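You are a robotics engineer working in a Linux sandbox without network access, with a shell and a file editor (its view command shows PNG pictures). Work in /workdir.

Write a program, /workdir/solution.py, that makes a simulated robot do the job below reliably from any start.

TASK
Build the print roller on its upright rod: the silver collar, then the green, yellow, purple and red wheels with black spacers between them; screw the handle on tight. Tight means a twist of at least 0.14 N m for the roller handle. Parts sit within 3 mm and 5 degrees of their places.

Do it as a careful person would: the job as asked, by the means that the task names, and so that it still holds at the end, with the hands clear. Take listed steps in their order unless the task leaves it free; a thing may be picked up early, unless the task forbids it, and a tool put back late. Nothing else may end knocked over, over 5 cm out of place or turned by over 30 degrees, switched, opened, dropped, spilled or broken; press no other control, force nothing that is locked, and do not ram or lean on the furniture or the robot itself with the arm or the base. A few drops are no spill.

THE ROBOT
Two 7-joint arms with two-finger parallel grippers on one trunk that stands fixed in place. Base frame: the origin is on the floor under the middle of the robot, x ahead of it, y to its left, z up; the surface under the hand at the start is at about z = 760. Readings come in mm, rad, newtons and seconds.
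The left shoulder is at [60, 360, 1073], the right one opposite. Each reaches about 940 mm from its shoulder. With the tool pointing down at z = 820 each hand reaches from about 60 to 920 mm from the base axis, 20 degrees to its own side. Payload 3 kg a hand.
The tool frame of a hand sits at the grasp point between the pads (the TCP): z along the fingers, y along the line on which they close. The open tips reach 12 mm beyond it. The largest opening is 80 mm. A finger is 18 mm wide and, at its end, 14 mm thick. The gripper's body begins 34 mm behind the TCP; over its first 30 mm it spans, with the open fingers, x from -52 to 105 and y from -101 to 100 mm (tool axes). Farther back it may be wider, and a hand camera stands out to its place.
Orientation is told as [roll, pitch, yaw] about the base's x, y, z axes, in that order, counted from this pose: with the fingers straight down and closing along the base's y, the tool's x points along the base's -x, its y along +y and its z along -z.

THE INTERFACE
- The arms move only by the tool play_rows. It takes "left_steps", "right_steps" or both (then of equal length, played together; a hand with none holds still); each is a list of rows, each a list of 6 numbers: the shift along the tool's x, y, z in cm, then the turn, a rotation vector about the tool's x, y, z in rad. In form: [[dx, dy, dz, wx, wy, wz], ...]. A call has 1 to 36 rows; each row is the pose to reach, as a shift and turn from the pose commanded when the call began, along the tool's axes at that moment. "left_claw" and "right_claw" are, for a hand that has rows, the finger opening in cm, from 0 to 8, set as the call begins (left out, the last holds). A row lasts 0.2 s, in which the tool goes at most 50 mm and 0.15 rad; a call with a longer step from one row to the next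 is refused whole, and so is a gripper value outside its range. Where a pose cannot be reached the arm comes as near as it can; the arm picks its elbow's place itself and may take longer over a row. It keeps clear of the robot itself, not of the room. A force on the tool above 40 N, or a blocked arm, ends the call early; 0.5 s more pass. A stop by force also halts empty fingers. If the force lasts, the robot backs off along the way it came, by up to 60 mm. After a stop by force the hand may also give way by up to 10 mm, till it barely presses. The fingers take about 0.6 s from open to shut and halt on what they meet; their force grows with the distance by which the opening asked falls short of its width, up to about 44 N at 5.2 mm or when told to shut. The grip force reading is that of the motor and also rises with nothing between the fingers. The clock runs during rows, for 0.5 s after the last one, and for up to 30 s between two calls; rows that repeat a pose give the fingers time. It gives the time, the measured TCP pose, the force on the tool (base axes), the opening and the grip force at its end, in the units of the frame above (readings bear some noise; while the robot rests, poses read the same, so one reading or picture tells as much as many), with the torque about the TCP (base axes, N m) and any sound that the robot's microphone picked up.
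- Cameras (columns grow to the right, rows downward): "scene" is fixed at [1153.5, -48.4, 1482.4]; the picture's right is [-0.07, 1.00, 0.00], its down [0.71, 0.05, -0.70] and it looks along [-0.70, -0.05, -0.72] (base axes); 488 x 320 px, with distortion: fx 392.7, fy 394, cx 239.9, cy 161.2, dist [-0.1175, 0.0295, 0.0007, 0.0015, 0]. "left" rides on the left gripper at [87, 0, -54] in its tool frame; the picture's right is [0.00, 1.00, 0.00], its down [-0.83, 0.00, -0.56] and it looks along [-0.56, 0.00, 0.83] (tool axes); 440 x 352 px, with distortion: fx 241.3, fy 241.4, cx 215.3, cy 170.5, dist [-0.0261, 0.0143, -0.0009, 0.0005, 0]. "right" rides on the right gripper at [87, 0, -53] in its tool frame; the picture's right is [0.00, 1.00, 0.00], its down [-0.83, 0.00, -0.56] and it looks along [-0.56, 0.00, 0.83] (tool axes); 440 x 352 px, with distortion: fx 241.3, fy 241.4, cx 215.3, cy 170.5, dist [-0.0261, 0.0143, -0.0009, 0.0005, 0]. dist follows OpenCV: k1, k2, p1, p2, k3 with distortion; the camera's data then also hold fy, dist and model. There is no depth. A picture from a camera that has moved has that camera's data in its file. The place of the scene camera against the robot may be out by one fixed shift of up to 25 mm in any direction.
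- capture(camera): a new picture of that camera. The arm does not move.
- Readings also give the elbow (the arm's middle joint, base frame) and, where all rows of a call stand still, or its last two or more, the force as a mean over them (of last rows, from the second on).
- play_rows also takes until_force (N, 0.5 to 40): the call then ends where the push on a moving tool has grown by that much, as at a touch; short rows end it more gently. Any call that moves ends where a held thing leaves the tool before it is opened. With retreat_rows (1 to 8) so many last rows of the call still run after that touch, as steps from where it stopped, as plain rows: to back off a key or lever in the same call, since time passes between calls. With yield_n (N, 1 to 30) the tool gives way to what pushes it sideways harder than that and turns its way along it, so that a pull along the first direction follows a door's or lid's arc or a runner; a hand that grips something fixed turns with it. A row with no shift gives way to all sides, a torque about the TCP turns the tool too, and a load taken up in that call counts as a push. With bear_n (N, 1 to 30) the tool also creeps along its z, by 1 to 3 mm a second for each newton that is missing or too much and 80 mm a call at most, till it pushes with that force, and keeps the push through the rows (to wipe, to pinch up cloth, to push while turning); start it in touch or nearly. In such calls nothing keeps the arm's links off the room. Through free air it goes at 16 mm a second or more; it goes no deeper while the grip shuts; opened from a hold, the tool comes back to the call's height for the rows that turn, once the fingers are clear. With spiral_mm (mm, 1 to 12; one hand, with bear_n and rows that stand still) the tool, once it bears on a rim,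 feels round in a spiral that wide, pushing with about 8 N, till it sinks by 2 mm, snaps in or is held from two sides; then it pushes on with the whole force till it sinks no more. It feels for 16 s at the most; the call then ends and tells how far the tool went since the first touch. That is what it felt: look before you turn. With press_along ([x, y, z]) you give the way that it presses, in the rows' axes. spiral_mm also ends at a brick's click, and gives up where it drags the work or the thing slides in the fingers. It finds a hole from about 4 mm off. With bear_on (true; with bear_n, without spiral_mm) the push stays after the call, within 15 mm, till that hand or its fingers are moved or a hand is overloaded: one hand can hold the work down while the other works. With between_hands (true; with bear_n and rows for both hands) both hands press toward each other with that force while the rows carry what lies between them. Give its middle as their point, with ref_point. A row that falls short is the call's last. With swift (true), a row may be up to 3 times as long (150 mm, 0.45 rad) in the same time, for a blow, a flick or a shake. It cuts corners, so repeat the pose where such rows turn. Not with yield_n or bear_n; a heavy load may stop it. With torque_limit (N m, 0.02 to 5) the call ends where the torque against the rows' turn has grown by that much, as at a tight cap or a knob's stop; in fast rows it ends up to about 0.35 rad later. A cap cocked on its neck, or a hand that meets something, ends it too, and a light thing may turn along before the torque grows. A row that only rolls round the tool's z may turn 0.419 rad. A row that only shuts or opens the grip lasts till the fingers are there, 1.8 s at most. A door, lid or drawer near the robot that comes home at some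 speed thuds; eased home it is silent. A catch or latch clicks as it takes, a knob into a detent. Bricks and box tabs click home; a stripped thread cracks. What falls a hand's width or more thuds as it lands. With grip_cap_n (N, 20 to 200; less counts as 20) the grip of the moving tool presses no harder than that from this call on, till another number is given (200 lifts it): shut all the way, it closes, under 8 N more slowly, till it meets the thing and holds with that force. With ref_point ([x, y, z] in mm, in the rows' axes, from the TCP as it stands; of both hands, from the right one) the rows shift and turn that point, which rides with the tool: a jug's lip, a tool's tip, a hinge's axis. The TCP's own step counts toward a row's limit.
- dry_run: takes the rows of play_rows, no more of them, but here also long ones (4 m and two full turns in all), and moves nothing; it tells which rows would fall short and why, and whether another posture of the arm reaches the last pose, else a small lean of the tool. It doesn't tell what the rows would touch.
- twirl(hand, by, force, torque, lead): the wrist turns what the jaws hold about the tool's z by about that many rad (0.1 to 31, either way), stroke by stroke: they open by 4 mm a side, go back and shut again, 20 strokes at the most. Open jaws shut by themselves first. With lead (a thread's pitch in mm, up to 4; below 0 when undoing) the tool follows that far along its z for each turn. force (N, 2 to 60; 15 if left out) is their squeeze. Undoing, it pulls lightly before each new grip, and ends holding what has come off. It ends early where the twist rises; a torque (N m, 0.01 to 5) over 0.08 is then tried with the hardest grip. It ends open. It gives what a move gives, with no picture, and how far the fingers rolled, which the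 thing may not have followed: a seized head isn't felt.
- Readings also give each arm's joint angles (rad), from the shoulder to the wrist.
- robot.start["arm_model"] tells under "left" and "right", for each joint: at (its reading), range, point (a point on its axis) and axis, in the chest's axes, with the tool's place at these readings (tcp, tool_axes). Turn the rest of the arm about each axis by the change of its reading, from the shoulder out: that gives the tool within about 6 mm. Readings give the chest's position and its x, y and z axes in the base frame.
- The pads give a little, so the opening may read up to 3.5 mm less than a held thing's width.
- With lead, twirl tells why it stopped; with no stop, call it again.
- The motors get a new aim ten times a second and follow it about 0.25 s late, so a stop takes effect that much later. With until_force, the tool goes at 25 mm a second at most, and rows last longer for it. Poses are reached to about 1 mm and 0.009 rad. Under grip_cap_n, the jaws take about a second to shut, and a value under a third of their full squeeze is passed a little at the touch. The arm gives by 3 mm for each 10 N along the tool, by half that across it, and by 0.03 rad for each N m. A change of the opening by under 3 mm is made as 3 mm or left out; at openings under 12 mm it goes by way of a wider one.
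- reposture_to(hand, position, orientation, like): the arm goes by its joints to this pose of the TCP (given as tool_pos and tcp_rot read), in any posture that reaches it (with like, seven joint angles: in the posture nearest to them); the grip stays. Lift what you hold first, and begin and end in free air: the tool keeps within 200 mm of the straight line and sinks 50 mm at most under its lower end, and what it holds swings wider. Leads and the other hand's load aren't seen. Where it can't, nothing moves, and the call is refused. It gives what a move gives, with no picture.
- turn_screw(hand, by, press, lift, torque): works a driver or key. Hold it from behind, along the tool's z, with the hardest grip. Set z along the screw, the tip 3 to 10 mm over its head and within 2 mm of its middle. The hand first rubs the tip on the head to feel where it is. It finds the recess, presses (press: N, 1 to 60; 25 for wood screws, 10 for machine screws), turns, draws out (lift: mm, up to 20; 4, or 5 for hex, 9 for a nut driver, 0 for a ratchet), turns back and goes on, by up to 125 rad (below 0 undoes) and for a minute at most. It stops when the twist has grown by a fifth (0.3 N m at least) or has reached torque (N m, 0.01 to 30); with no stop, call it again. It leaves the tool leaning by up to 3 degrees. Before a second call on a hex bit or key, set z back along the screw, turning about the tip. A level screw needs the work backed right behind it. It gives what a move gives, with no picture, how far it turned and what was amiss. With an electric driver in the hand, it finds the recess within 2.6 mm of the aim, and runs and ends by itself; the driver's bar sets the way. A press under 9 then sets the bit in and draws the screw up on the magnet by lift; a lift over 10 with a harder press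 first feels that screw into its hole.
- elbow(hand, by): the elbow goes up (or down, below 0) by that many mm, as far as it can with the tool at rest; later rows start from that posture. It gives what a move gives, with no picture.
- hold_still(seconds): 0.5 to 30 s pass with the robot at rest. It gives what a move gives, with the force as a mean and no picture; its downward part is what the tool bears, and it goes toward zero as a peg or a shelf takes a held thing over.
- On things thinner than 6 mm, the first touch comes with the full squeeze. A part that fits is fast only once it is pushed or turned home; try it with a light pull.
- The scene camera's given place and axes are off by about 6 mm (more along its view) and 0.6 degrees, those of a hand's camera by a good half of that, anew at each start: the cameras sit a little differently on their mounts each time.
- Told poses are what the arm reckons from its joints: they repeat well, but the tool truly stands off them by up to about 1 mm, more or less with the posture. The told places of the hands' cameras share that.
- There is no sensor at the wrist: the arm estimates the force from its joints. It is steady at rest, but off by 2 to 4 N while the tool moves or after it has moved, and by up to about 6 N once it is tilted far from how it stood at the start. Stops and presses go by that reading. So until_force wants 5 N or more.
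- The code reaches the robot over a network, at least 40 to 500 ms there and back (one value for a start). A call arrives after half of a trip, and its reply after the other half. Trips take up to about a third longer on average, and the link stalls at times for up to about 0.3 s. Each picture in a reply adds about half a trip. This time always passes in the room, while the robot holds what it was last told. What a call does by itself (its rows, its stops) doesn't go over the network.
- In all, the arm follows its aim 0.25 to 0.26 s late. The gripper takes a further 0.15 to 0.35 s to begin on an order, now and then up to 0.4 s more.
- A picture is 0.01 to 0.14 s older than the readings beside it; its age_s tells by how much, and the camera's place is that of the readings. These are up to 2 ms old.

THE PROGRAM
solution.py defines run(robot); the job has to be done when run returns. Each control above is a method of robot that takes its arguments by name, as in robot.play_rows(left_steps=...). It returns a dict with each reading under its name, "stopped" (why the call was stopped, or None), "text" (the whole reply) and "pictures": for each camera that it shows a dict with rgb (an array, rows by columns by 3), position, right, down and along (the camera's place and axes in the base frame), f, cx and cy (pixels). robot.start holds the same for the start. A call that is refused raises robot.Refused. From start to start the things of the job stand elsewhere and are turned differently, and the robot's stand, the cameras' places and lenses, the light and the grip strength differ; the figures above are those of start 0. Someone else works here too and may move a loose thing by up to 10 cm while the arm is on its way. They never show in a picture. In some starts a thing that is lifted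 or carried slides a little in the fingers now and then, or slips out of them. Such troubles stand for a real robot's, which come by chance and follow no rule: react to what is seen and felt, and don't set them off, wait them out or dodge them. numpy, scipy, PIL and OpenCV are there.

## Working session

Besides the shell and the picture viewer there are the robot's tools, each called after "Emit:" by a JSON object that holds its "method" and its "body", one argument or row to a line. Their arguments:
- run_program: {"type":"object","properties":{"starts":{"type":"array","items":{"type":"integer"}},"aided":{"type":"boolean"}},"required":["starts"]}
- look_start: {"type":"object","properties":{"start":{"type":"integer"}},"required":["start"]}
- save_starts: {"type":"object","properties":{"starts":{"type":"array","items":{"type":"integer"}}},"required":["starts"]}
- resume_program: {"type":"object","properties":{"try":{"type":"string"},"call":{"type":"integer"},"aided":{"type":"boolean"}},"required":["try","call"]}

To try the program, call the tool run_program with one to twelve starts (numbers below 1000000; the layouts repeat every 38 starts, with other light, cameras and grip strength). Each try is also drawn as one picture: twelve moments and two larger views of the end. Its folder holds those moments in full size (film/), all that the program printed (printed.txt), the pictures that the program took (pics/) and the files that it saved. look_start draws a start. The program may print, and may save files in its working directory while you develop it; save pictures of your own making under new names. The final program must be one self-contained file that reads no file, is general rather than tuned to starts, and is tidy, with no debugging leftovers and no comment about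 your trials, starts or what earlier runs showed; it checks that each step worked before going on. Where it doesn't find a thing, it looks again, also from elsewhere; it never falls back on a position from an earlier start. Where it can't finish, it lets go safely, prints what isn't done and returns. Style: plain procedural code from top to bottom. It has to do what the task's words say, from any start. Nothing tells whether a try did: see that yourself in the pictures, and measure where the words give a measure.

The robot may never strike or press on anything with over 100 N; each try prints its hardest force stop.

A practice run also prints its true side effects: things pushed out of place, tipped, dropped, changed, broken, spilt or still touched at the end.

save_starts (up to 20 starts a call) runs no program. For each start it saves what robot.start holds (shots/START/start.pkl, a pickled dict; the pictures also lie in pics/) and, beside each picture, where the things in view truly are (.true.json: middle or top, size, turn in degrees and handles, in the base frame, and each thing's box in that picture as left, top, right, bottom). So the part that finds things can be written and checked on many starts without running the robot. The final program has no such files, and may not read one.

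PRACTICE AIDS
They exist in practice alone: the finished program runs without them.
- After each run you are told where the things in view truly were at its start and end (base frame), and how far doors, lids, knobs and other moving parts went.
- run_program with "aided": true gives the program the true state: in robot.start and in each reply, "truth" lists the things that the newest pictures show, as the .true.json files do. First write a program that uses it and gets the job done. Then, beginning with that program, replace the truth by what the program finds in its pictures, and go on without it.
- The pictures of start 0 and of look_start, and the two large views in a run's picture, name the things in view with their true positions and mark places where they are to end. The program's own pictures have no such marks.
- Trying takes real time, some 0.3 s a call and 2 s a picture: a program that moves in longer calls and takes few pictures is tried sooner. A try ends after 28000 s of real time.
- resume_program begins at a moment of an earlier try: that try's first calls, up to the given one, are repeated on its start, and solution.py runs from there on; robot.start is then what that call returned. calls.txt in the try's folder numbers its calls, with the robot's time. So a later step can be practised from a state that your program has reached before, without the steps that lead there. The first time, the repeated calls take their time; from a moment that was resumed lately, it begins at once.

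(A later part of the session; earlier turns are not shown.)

View /tmp/m1.png

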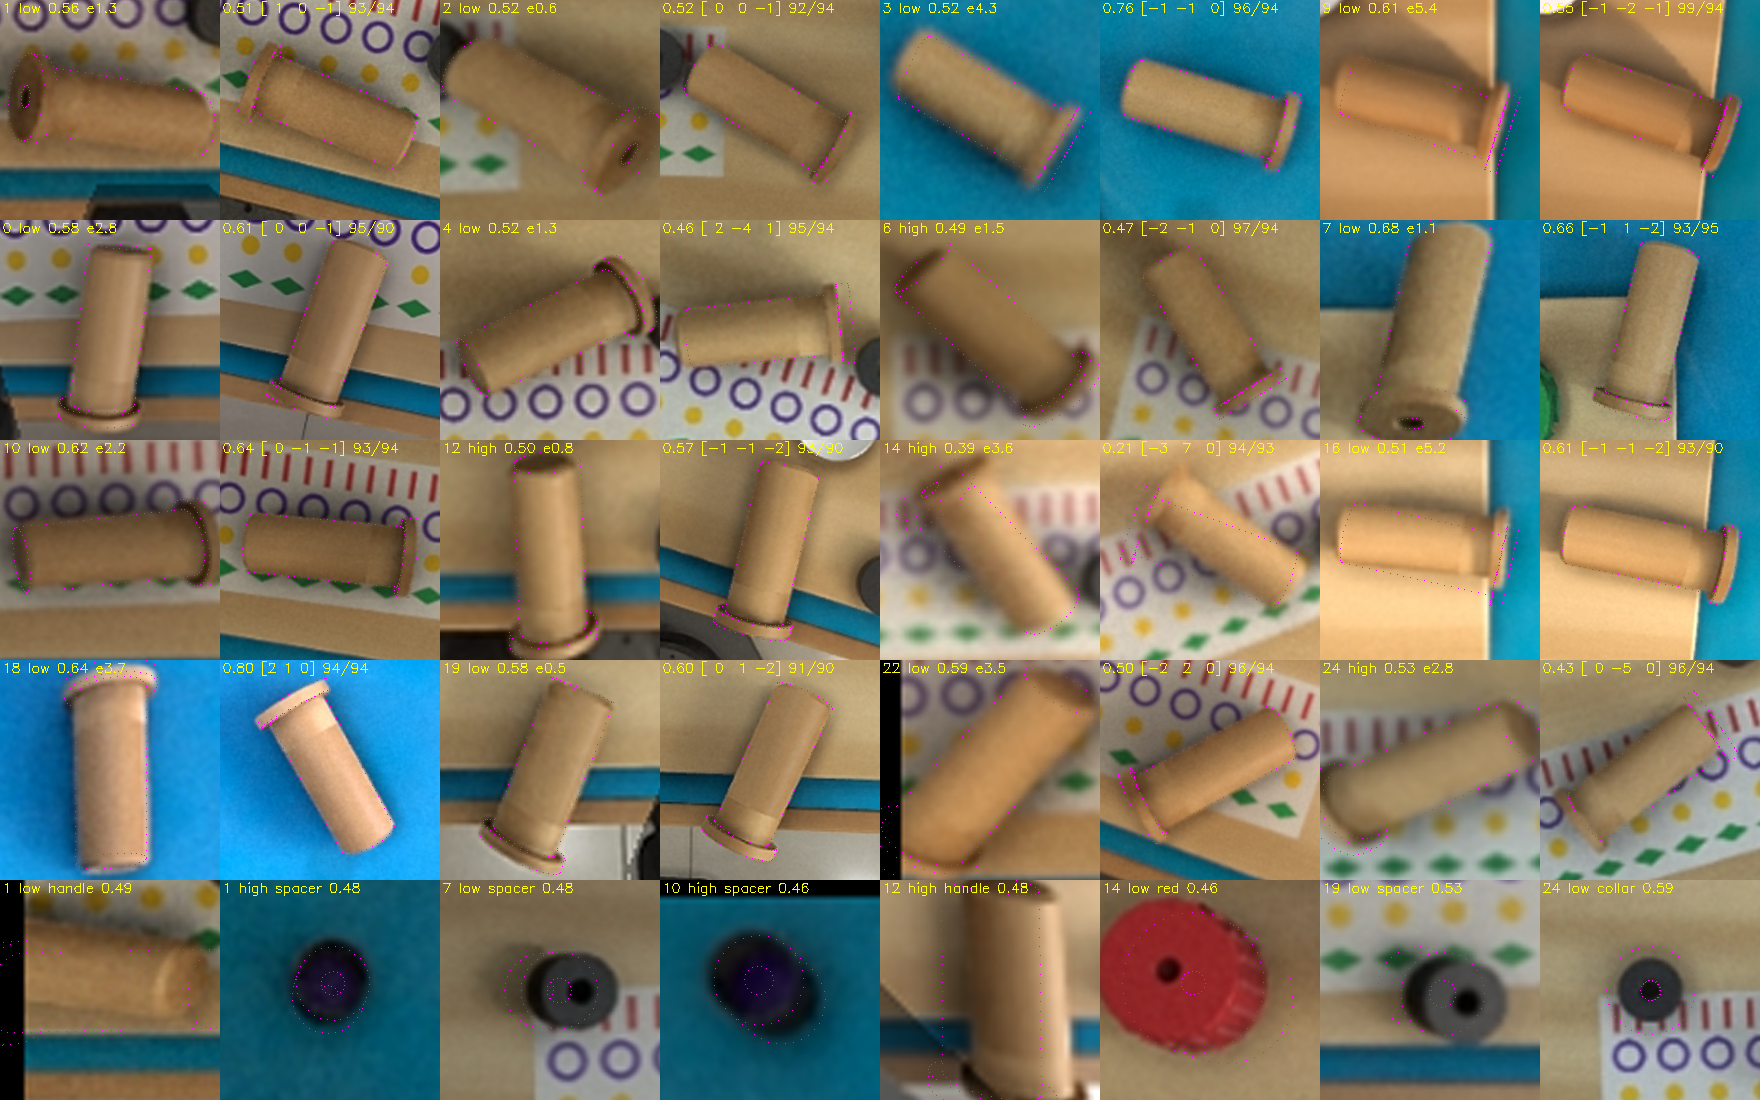

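```bash
cd /workdir; ls; ls src dev runs; cat src/10_head.py src/20_motion.py
```

```text
dev
pics
runs
shots
solution.py
src
start0
dev:
aided_main.py
build.sh
cam.py
collect.py
data.py
exp_main.py
kin.py
lib0.py
mont.py
shim.py
show.py
summ.py

runs:
002_start1
004_start0
005_start0
006_start0
007_start0
008_start0
009_start0
010_start5
011_start5
012_start5
013_start5
014_start5
015_start5
016_start1
016_start2
016_start3
016_start9
017_start0
017_start10
017_start12
017_start14
017_start16
017_start18
017_start19
017_start22
017_start24
017_start4
017_start6
017_start7

src:
10_head.py
20_motion.py
30_vision.py
35_find.py
40_plan.py
"""Build the print roller: thread collar, wheels and spacers on the rod, then screw the handle on tight.

Lengths are in mm and angles in rad, in the base frame. A hand's pose is [x, y, z, yaw, pitch]: the jaws
close along a level line, and a positive pitch swings the fingers toward the hand camera's side.
"""
import cv2
import numpy as np
from scipy.optimize import least_squares
from scipy.spatial.transform import Rotation

UP = np.array([0.0, 0.0, 1.0])
TABLE = 760.0
BOARD = TABLE + 9
BOARD_HALF = np.array([118.0, 280.0])
ROD_OFFSET = 70.0
HOLDER_RADIUS, HOLDER_TOP = 35.0, BOARD + 36
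FLANGE_TOP = BOARD + 70
ROD_TOP = BOARD + 203
TRAVEL = ROD_TOP + 40
LEAN = np.radians(30)
SIDE = {"left": 1, "right": -1}
OTHER = {"left": "right", "right": "left"}

SIZE = {"collar": (19.0, 10.0), "spacer": (14.0, 10.0), "green": (26.5, 20.0), "yellow": (26.5, 20.0),
        "purple": (26.5, 20.0), "red": (26.5, 20.0), "handle": (13.0, 70.0)}
# What the camera sees of each part: turned sections along its axis as (radius, bore, from, to).
SHAPE = {"collar": [(18.9, 4.3, -5, 5)], "spacer": [(13.8, 4.4, -5, 5)],
         "handle": [(17.0, 4.3, -35, -30), (13.0, 0, -30, 35)],
         **{colour: [(24.8, 4.2, -10, 10)] for colour in ("green", "yellow", "purple", "red")}}
ORDER = ["collar", "green", "spacer", "yellow", "spacer", "purple", "spacer", "red"]

PAD_CORNERS = np.array([[9.0, 9.3, 9.5], [9.0, -1.3, 9.4], [9.0, 9.3, -4.6], [-9.0, 8.5, -5.2], [-9.0, 1.1, -5.0]])
CELL = 1.5
RANDOM = np.random.default_rng(1)

state = {}


class Stuck(Exception):
    """The job cannot be carried on."""


# ---------------------------------------------------------------- moving

def unit(v):
    return v / np.linalg.norm(v, axis=-1, keepdims=True)


def wrap(angle):
    return (angle + np.pi) % (2 * np.pi) - np.pi


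def heading(angle):
    return np.array([np.cos(angle), np.sin(angle), 0.0])


def tool_axes(yaw, pitch, roll=0.0):
    """The tool's x, y and z as columns."""
    return Rotation.from_euler("xyz", [roll, pitch, yaw]).as_matrix() * [-1, 1, -1]


def take_readings(reply):
    state["reply"] = reply
    for hand in SIDE:
        roll, pitch, yaw = reply[hand + "_tcp_rot"]
        axes = tool_axes(yaw, pitch, roll)
        before = state[hand]["pose"][3] if hand in state else 0.0
        yaw = before + wrap(np.arctan2(-axes[0, 1], axes[1, 1]) - before)
        pose = np.r_[reply[hand + "_tool_pos"], yaw, np.arctan2(axes[2, 0], -axes[2, 2])]
        state.setdefault(hand, {}).update(pose=pose, axes=axes, gap=reply[hand + "_finger_gap"],
                                          force=np.array(reply[hand + "_ft_force"]))
    return reply


def pose_of(hand):
    return state[hand]["pose"].copy()


def shifted(pose, shift):
    return np.r_[pose[:3] + shift, pose[3:]]


def shoulder(hand):
    return np.array(state["chest"]) + state["arms"][hand]["point"][0]


def bearing(hand, point):
    away = point[:2] - shoulder(hand)[:2]
    return np.arctan2(away[1], away[0])


def outward_yaw(hand, point):
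    """The yaw at which a leaning hand points away from its shoulder, and so reaches farthest."""
    return bearing(hand, point) - SIDE[hand] * 2.9


def spare_reach(hand, pose):
    """By how much the wrist stays short of the stretched arm."""
    along = tool_axes(*pose[3:])[:, 2]
    arm = pose[:3] - 207 * along - shoulder(hand)
    across = np.linalg.norm(np.cross(arm, along))
    return 715 - np.hypot(across - 88, arm @ along)


def wrist_allows(hand, pose):
    return -1.7 < -SIDE[hand] * (pose[3] - bearing(hand, pose)) < 3.3


def within_reach(hand, pose):
    """The pose, drawn toward the shoulder if the arm is too short for it."""
    for _ in range(3):
        pose = shifted(pose, -max(0.0, 8 - spare_reach(hand, pose)) * heading(bearing(hand, pose)))
    return pose


def play(hand, rows, claw=None, **options):
    if claw is not None:
        options[hand + "_claw"] = float(np.clip(claw, 0, 80)) / 10
    rows = [[float(v) for v in row] for row in rows]
    return take_readings(state["robot"].play_rows(**{hand + "_steps": rows}, **options))["stopped"]


def move(hand, *goals, step=42.0, claw=None, **options):
    """Go through the poses in straight lines. Gives the reason if the arm was stopped on the way."""
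    path, last = [], pose_of(hand)
    for goal in goals:
        change = goal - last
        count = int(max(np.linalg.norm(change[:3]) / step, np.hypot(*change[3:]) / 0.12)) + 1
        path += [last + change * k / count for k in range(1, count + 1)]
        last = goal
    for first in range(0, len(path), 22):
        origin, axes = pose_of(hand)[:3], state[hand]["axes"]
        poses = path[first:first + 22]
        rows = [np.r_[(pose[:3] - origin) @ axes / 10, Rotation.from_matrix(axes.T @ tool_axes(*pose[3:])).as_rotvec()]
                for pose in poses]
        stopped = play(hand, rows, claw, **options)
        left = poses[-1] - pose_of(hand)
        if stopped or np.linalg.norm(left[:3]) > 7 or np.hypot(*left[3:]) > 0.025:
            return stopped or "fell short"
    return None


def slide(hand, shift, step=42.0, **options):
    """Shift the hand in a straight line without turning it."""
    count = min(36, int(np.linalg.norm(shift) / step) + 1)
    rows = [np.r_[np.asarray(shift) @ state[hand]["axes"] * k / count / 10, 0, 0, 0] for k in range(1, count + 1)]
    return play(hand, rows, **options)


def settle(hand, goal):
    """Go to a pose nearby and correct what is left."""
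    for _ in range(3):
        left = goal - pose_of(hand)
        if np.linalg.norm(left[:3]) < 0.7 and np.abs(left[3:]).max() < 0.012:
            break
        if move(hand, goal):
            break
    return np.linalg.norm(goal[:3] - pose_of(hand)[:3]) < 2


def set_jaws(hand, opening, **options):
    play(hand, np.zeros((3, 6)), opening, **options)
    return state[hand]["gap"]


def travel(hand, goal, height=TRAVEL, claw=None):
    """Go to a pose: straight up, across over the rod's top, straight down."""
    here = pose_of(hand)
    rise = shifted(here, UP * max(0.0, height - here[2]))
    over = shifted(goal, UP * max(0.0, height - goal[2]))
    across = [within_reach(hand, rise + (over - rise) * part) for part in np.linspace(0, 1, 5)]
    if rise[2] - here[2] < 1:
        across = across[1:]
    return move(hand, *across, *([goal] if np.linalg.norm(goal - across[-1]) > 1 else []), claw=claw)


def park(hand):
    place = np.array([480.0, SIDE[hand] * 450.0, TRAVEL + 70])
    if np.linalg.norm(pose_of(hand)[:3] - place) > 20:
        travel(hand, np.r_[place, outward_yaw(hand, place), LEAN], TRAVEL + 70)
```

```bash
cd /workdir; cat src/30_vision.py src/35_find.py
```

```text
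# ---------------------------------------------------------------- seeing

def project(view, points):
    local = np.float32((points - view["eye"]) @ view["lens"])
    return local[..., :2] / np.maximum(local[..., 2:], 1.0)


def sample(image, pixels):
    """The image's values at pixel places; 0 outside it."""
    flat = pixels.reshape(-1, pixels.shape[-2], 2).astype(np.float32)
    return cv2.remap(image, flat, None, cv2.INTER_LINEAR).reshape(pixels.shape[:-1] + image.shape[2:])


def cover(view, points):
    """Mark what lies behind a convex body as hidden."""
    hull = cv2.convexHull(np.clip(project(view, points), -3000, 3000).astype(np.int32))
    cv2.fillConvexPoly(view["open"], hull, 0.0)


def view_of(hand, picture):
    """A picture without lens distortion, with its colour slopes at two scales."""
    lens = np.array([[picture["f"], 0, picture["cx"]], [0, picture["fy"], picture["cy"]], [0, 0, 1]])
    rgb = np.asarray(picture["rgb"], np.float32) / 255
    maps = cv2.initUndistortRectifyMap(lens, np.array(picture["dist"]), None, lens, rgb.shape[1::-1], cv2.CV_32FC1)
    rgb = np.clip(cv2.remap(rgb, *maps, cv2.INTER_CUBIC, borderMode=cv2.BORDER_REPLICATE), 0, 1)
    level = cv2.GaussianBlur(rgb, (0, 0), 4) + 0.12
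    channels = np.float32([[1, 0, 0, 2.5], [0, 1, 0, -2.5], [0, 0, 1, 0]])
    slopes = [[cv2.Scharr(cv2.GaussianBlur(rgb, (0, 0), blur), -1, *order, scale=(blur + 0.8) / 32) / level @ channels
               for order in ((1, 0), (0, 1))] for blur in (1.8, 0.7)]
    return {"rgb": rgb, "slopes": slopes, "open": np.ones(rgb.shape[:2], np.float32),
            "eye": picture["position"] + state[hand]["axes"] @ state[hand].get("mount", np.zeros(3)),
            "lens": (lens @ [picture["right"], picture["down"], picture["along"]]).T}


def edge_score(view, points, tangents, weights, fine):
    """How well the picture's edges follow each of many outlines, from 0 to 1."""
    pixels = project(view, points)
    du, dv = np.moveaxis(project(view, points + 0.2 * tangents) - pixels, -1, 0)[..., None]
    right, down = (sample(slope, pixels) for slope in view["slopes"][fine])
    across, lengthwise = (np.sqrt(np.einsum("...c,...c", slope, slope))
                          for slope in (down * du - right * dv, right * du + down * dv))
    strength = np.maximum(across - lengthwise, 0) / (np.hypot(du, dv)[..., 0] + 1e-6)
    seen = weights * sample(view["open"], pixels)
    return (seen * strength / (strength + 0.08)).sum(-1) / np.maximum(seen.sum(-1), 0.6 * weights.sum(-1) + 1e-9)


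def search(score, spread, doubt=0.01):
    """The small change that scores best, by a narrowing random search, and its score."""
    best, shape = np.zeros(len(spread)), np.eye(len(spread))
    for stage in range(10):
        tries = best + RANDOM.standard_normal((120 if stage else 300, len(spread))) @ shape.T
        tries[0] = best
        values = score(tries * spread, stage > 2) - doubt * (tries ** 2).sum(1)
        order = np.argsort(-values)
        best, near = tries[order[0]], tries[order[:12]] - tries[order[0]]
        shape = np.linalg.cholesky(0.5 * near.T @ near / 12 + 0.15 * shape @ shape.T)
    return best * spread, values[order[0]]


def straight_edges(corners, count=12):
    """Points and directions along lines given by their ends."""
    starts, ends = np.array(corners, float).transpose(1, 0, 2)
    points = starts + np.linspace(0.1, 0.9, count)[:, None, None] * (ends - starts)
    return points.reshape(-1, 3), np.tile(unit(ends - starts), (count, 1))


def outline(shape, centres, axes, eye):
    """The edges of a turned part in many poses: points, directions and whether the eye sees them."""
    height = ((eye - centres) * axes).sum(1, keepdims=True)
    toward = eye - centres - height * axes + 1e-6
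    away = np.linalg.norm(toward, axis=1, keepdims=True)
    pieces = []
    for radius, bore, low, high in shape:
        for ring in filter(None, (radius, bore)):
            turn = np.linspace(0, 2 * np.pi, int(9 * np.sqrt(ring)), endpoint=False)
            pieces += [(ring, turn, end, 0.0) for end in (low, high)]
        graze = np.arccos(radius / np.maximum(away, radius))
        line = np.linspace(low, high, int((high - low) / 3) + 2)[1:-1]
        pieces += [(radius, side * graze, line, 1.0) for side in (-1, 1)]
    ring, turn, z, straight = np.concatenate([np.broadcast_arrays(*piece, away)[:4] for piece in pieces], axis=2,
                                             dtype=np.float32)
    x, y = ring * np.cos(turn), ring * np.sin(turn)
    dx, dy, dz = np.float32(away) - x, -y, np.float32(height) - z + 1e-6
    closest, seen = -(x * dx + y * dy) / (dx * dx + dy * dy + 1e-9), np.ones(x.shape, bool)
    for radius, bore, low, high in shape:
        ends = [np.clip((end - z) / dz, 0, 1) for end in (low + 0.3, high - 0.3)]
        nearest = np.clip(closest, np.minimum(*ends), np.maximum(*ends))
        least, first, last = ((x + t * dx) ** 2 + (y + t * dy) ** 2 for t in (nearest, *ends))
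        seen &= (ends[0] == ends[1]) | (least > (radius - 0.1) ** 2) | (np.maximum(first, last) < (bore + 0.1) ** 2)
    frame = np.stack([toward / away, np.cross(axes, toward / away), axes], axis=1)
    tangents = np.stack([-np.sin(turn) * (1 - straight), np.cos(turn) * (1 - straight), straight], axis=2)
    return centres[:, None] + np.stack([x, y, z], axis=2) @ frame, tangents @ frame, seen


def square_to(axis):
    """Two directions at right angles to an axis; the first is level."""
    level = unit(np.cross(axis, UP) + [1e-6, 0, 0])
    return np.array([level, np.cross(axis, level)])


def fit(views, shape, centre, axis, shift, rise=0.0, tilt=(0.0, 0.0)):
    """The pose near the given one in which a turned part best fits the pictures: centre, axis and score."""
    sight = unit(views[0]["eye"] - centre)
    ways = np.vstack([np.eye(3)[:2], sight / max(sight[2], 0.4)])

    def poses(changes):
        return centre + changes[:, :3] @ ways, unit(axis + changes[:, 3:] @ square_to(axis))

    def score(changes, fine):
        return np.mean([edge_score(view, *outline(shape, *poses(changes), view["eye"]), fine) for view in views], axis=0)

    change, value = search(score, np.r_[shift, shift, rise, tilt])
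    centres, axes = poses(change[None])
    return centres[0], axes[0], value


def calibrate(hand, picture):
    """Find how the camera sits on its mount from the edges of the finger pads."""
    view = view_of(hand, picture)
    corners = PAD_CORNERS + [0, state[hand]["gap"] / 2, 0]
    sides = corners[[[0, 1], [0, 2], [2, 3], [3, 4]]]
    points, tangents = (v @ state[hand]["axes"].T for v in straight_edges(np.vstack([sides, sides * [1, -1, 1]])))

    def score(changes, fine):
        moved = pose_of(hand)[:3] + points - (changes @ state[hand]["axes"].T)[:, None]
        return edge_score(view, moved, tangents, np.ones(moved.shape[:2]), fine)

    change, value = max((search(score, np.full(3, 4.0), 0.004) for _ in range(4)), key=lambda found: found[1])
    if value > 0.65:
        state[hand]["mount"] = change
    return value


def colour_masks(rgb):
    hue, saturation, value = cv2.split(cv2.cvtColor(cv2.GaussianBlur(rgb, (0, 0), 0.7), cv2.COLOR_RGB2HSV))

    def tinted(middle, width, least, most=1.0):
        return (np.abs((hue - middle + 180) % 360 - 180) < width) & (saturation > least) & (saturation <= most)

    masks = {"green": tinted(140, 25, 0.45), "yellow": tinted(46, 15, 0.7), "purple": tinted(262, 28, 0.4),
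             "red": tinted(0, 14, 0.55), "mat": tinted(196, 24, 0.55), "wood": tinted(32, 18, 0.24, 0.76),
             "collar": (saturation < 0.25) & (value > 0.16),
             "spacer": (value < 0.45) & (saturation * value < 0.09) & (value < 0.7 * np.median(value))}
    return {kind: mask.astype(np.float32) for kind, mask in masks.items()}


def look(hand):
    """Take a picture with a hand's camera; what its fingers hide is marked."""
    picture = state["robot"].capture(camera=hand)["pictures"][hand]
    if "mount" not in state[hand] and state[hand]["gap"] > 75:
        calibrate(hand, picture)
    view = view_of(hand, picture)
    view["masks"] = colour_masks(view["rgb"])
    for finger in np.split(finger_points(state[hand]["gap"], state[hand]["gap"]), 2):
        cover(view, pose_of(hand)[:3] + finger @ state[hand]["axes"].T)
    if "board" in state:
        mark_handle_wood(view)
    return view


def mark_handle_wood(view):
    """The handle's wood is a little redder than the board's."""
    rgb, wood = cv2.GaussianBlur(view["rgb"], (0, 0), 1.2) + 0.01, view["masks"]["wood"]
    redness, points = np.log(rgb[..., 0] / rgb[..., 1]), grid(state["board"][0], BOARD_HALF, 4)
    on_board = from_above(view, redness, points, BOARD)[from_above(view, wood * view["open"], points, BOARD) > 0.9]
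    plain = np.median(on_board) if len(on_board) > 300 else 0.1
    view["tint"] = np.where(wood, np.clip(redness - plain, -0.02, 0.12), -0.02).astype(np.float32)
    view["masks"]["handle"] = np.float32(view["tint"] > 0.025)


def roller_shape():
    """The holder, the rod and what is on it, with heights counted from the rod's top."""
    sections = [(HOLDER_RADIUS, BOARD, HOLDER_TOP), (13, HOLDER_TOP, FLANGE_TOP - 5), (17, FLANGE_TOP - 5, FLANGE_TOP)]
    for kind in state["built"]:
        sections.append((SHAPE[kind][0][0], sections[-1][2], sections[-1][2] + SIZE[kind][1]))
    sections.append((4, sections[-1][2], max(ROD_TOP, sections[-1][2] + 1)))
    return [(radius, 0, low - ROD_TOP, high - ROD_TOP) for radius, low, high in sections]


def without_roller(view):
    view = {**view, "open": view["open"].copy()}
    for radius, _, low, high in roller_shape():
        ring = state["rod"] + (radius + 1.5) * np.array([heading(angle) for angle in np.arange(0, 6.3, 0.3)])
        cover(view, np.vstack([ring + low * UP, ring + high * UP]))
    return view


def grid(centre, half, cell=CELL):
    """Level points in rows along x and columns along y."""
    return np.moveaxis(np.mgrid[-half[0]:half[0]:cell, -half[1]:half[1]:cell], 0, -1) + centre[:2]


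def from_above(view, image, points, height):
    return sample(image, project(view, np.dstack([points, np.full(points.shape[:2], height)])))


def bare_mat(views, points, height):
    """Where any picture shows the mat, and where any shows the place at all."""
    seen = np.array([from_above(view, view["open"], points, height) > 0.99 for view in views])
    mat = np.array([from_above(view, view["masks"]["mat"], points, height) > 0.5 for view in views])
    return (seen & mat).any(0), seen.any(0)


def table_top(mat):
    """The outline of the mat, filled."""
    mat = cv2.morphologyEx(mat.astype(np.uint8), cv2.MORPH_OPEN, np.ones((4, 4)))
    return cv2.fillConvexPoly(np.zeros_like(mat), cv2.convexHull(cv2.findNonZero(mat)), 1) if mat.any() else mat


def find_board(views):
    """The middle of the work board and its turn, or None."""
    points = grid(np.array([650.0, 0.0]), (450, 600), 3)
    mat, seen = bare_mat(views, points, BOARD)
    solid = cv2.morphologyEx(table_top(mat) * (seen & ~mat), cv2.MORPH_OPEN,
                             cv2.getStructuringElement(cv2.MORPH_ELLIPSE, (27, 27)))
    for contour in cv2.findContours(solid, cv2.RETR_EXTERNAL, cv2.CHAIN_APPROX_SIMPLE)[0]:
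        middle, size, turn = cv2.minAreaRect(points[contour[:, 0, 1], contour[:, 0, 0]].astype(np.float32))
        if np.abs(np.sort(size) - 2 * BOARD_HALF).max() < 40:
            return fit_board(views, np.array(middle), wrap(2 * np.radians(turn + 90 * (size[0] > size[1]))) / 2, 8.0)
    return None


def fit_board(views, middle, turn, shift):
    corners = np.array([[1, 1, 0], [1, -1, 0], [-1, -1, 0], [-1, 1, 0]]) * np.r_[BOARD_HALF, 0]
    points, tangents = straight_edges(corners[[[0, 1], [1, 2], [2, 3], [3, 0]]], 40)

    def score(changes, fine):
        turned = Rotation.from_rotvec((turn + changes[:, 2:]) * UP).as_matrix().transpose(0, 2, 1)
        moved = points @ turned + np.c_[middle + changes[:, :2], np.full(len(changes), BOARD)][:, None]
        return sum(edge_score(view, moved, tangents @ turned, np.ones(moved.shape[:2]), fine) for view in views)

    change, _ = search(score, np.array([shift, shift, shift / 400]))
    return middle + change[:2], turn + change[2]


def find_rod(views):
    """The rod's top, from the outline of the holder and the rod near one of the board's long edges."""
    middle, turn = state["board"]
    guesses = [np.r_[middle, ROD_TOP] + side * ROD_OFFSET * heading(turn) for side in (1, -1)]
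    top, _, score = max((fit(views, roller_shape(), guess, UP, 4.0) for guess in guesses), key=lambda found: found[2])
    return top if score > 0.3 else None


def beyond_board(points):
    """How far points lie outside the board's edges, along its short and its long side, and these two directions."""
    middle, turn = state["board"]
    ways = np.array([heading(turn), heading(turn + np.pi / 2)])
    local = (points[..., :2] - middle) @ ways[:, :2].T
    return np.abs(local) - BOARD_HALF, np.sign(local)[..., None] * ways


def at_rest(kind, place):
    """Centre and axis of a disc at a place: flat on the board, flat on the table or leaning on the board's edge."""
    radius, _, _, half = SHAPE[kind][0]
    outside, ways = beyond_board(place)
    tilts = np.linspace(np.arcsin((BOARD - TABLE) / (1.0 * radius)), np.arcsin((BOARD - TABLE) / (2 * radius)), 20)
    offsets = ((BOARD - TABLE) / np.sin(tilts) - radius) * np.cos(tilts) + half * np.sin(tilts)
    if not 0 < outside.max() < offsets[-1]:
        return np.r_[place[:2], (BOARD if outside.max() <= 0 else TABLE) + half], UP
    tilt = np.interp(outside.max(), offsets, tilts)
    return (np.r_[place[:2], TABLE + radius * np.sin(tilt) + half * np.cos(tilt)],
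            UP * np.cos(tilt) + ways[outside.argmax()] * np.sin(tilt))


def judged(view, kind, centre, axis, edges):
    """A fitted part, scored by its edges and by how much of it has its colour."""
    core = [(0.7 * radius, 0, 0.85 * low, 0.85 * high) for radius, _, low, high in SHAPE[kind]]
    pixels = project(view, outline(core, centre[None], axis[None], view["eye"])[0])
    seen = sample(view["open"], pixels)
    colour = (sample(view["masks"][kind], pixels) * seen).sum() / max(seen.sum(), 1)
    return {"kind": kind, "centre": centre, "axis": axis, "score": edges * min(1.0, colour / 0.85) ** 2,
            "seen": seen.mean(), "range": np.linalg.norm(view["eye"] - centre)}


def fit_loose(view, kind, centre, axis, shift):
    """Fit a part that lies about near a place; for the handle, axis is either way along it."""
    if kind == "handle":
        ends = [centre + t * axis for t in (-30, 0, 30)]
        height = np.mean([BOARD if beyond_board(end)[0].max() < 0 else TABLE for end in ends]) + 15
        fits = [fit([view], SHAPE[kind], np.r_[centre[:2], height], unit(way * axis * [1, 1, 0] - 0.06 * UP), shift, 2.0,
                    (0.06, 0.05)) for way in (1, -1)]
    else:
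        centre = fit([view], SHAPE[kind], *at_rest(kind, centre), shift)[0]
        outside, ways = beyond_board(centre)
        poses = [at_rest(kind, centre + by * ways[outside.argmax()]) for by in (-3, 0, 3)]
        fits = [fit([view], SHAPE[kind], np.r_[centre[:2], height], np.array(axis), 1.5, 0.7, [0.06 * (axis[2] < 1)] * 2)
                for height, *axis in {(place[2], *axis) for place, axis in poses}]
    return judged(view, kind, *max(fits, key=lambda found: found[2]))


def peaks(response, least, apart, most=5):
    response = response.copy()
    for _ in range(most):
        place = np.unravel_index(response.argmax(), response.shape)
        if response[place] < least:
            return
        yield place
        cv2.circle(response, (int(place[1]), int(place[0])), int(apart / CELL), 0.0, -1)


def mean_over(image, kernel):
    return cv2.filter2D(image, -1, kernel.astype(np.float32) / kernel.sum())


def area_seen(view):
    """The part of the work area that a picture shows, and where in it the table is."""
    left, top, width, height = cv2.boundingRect((from_above(view, view["open"], state["area"], BOARD) > 0) * state["on_table"])
    window = np.s_[top:top + height + 1, left:left + width + 1]
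    return state["area"][window], state["on_table"][window]


def offsets_within(distance):
    return grid(np.zeros(2), [CELL * (distance // CELL + 0.5)] * 2) + CELL / 2


def disc_guesses(view, kind, points, on_table):
    radius, length = SHAPE[kind][0][0], SIZE[kind][1]
    distance = np.linalg.norm(offsets_within(radius + 10), axis=2)
    mask = from_above(view, view["masks"][kind] * view["open"], points, BOARD + length / 2)
    inside = mean_over(mask, (distance > 5) & (distance < radius - 2))
    around = mean_over(mask, (distance > radius + 4) & (distance < radius + 10))
    response = (inside - 0.6 * around) * (inside > 0.55) * on_table
    return [(np.r_[points[place], BOARD], UP) for place in peaks(response, 0.42, radius)]


def handle_guesses(view, points, on_table):
    """Places and directions of bars of redder wood."""
    tint = from_above(view, view["tint"] * view["open"], points, BOARD + 12)
    angles, responses = np.linspace(0, np.pi, 18, endpoint=False), []
    for angle in angles:
        u, v = (offsets_within(52) @ heading(angle + turn)[:2] for turn in (0, np.pi / 2))
        halves = [mean_over(tint, (np.abs(u - side) < 15) & (np.abs(v) < 10)) for side in (-15, 15)]
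        sides = mean_over(tint, (np.abs(u) < 30) & (np.abs(np.abs(v) - 21) < 4))
        ends = mean_over(tint, (np.abs(np.abs(u) - 45) < 5) & (np.abs(v) < 10))
        responses.append(np.minimum(*halves) - np.maximum(sides, ends))
    responses = np.array(responses) * on_table
    return [(np.r_[points[place], BOARD], heading(angles[responses[:, place[0], place[1]].argmax()]))
            for place in peaks(responses.max(0), 0.02, 45, 3)]


def find_parts(view, kinds):
    """The loose parts of these kinds that a picture shows."""
    view = without_roller(view)
    area = area_seen(view)
    found = [fit_loose(view, kind, centre, axis, 3.0 + 2 * (kind == "handle")) for kind in set(kinds)
             for centre, axis in (handle_guesses(view, *area) if kind == "handle" else disc_guesses(view, kind, *area))]
    return [part for part in found if part["score"] > 0.25]


def mark_table(views):
    """Note where the table is around the board."""
    points = state["area"] = grid(state["board"][0] + [50, 0], (240, 540))
    state["on_table"] = cv2.dilate(table_top(bare_mat(views, points, TABLE)[0]), np.ones((13, 13)))
```

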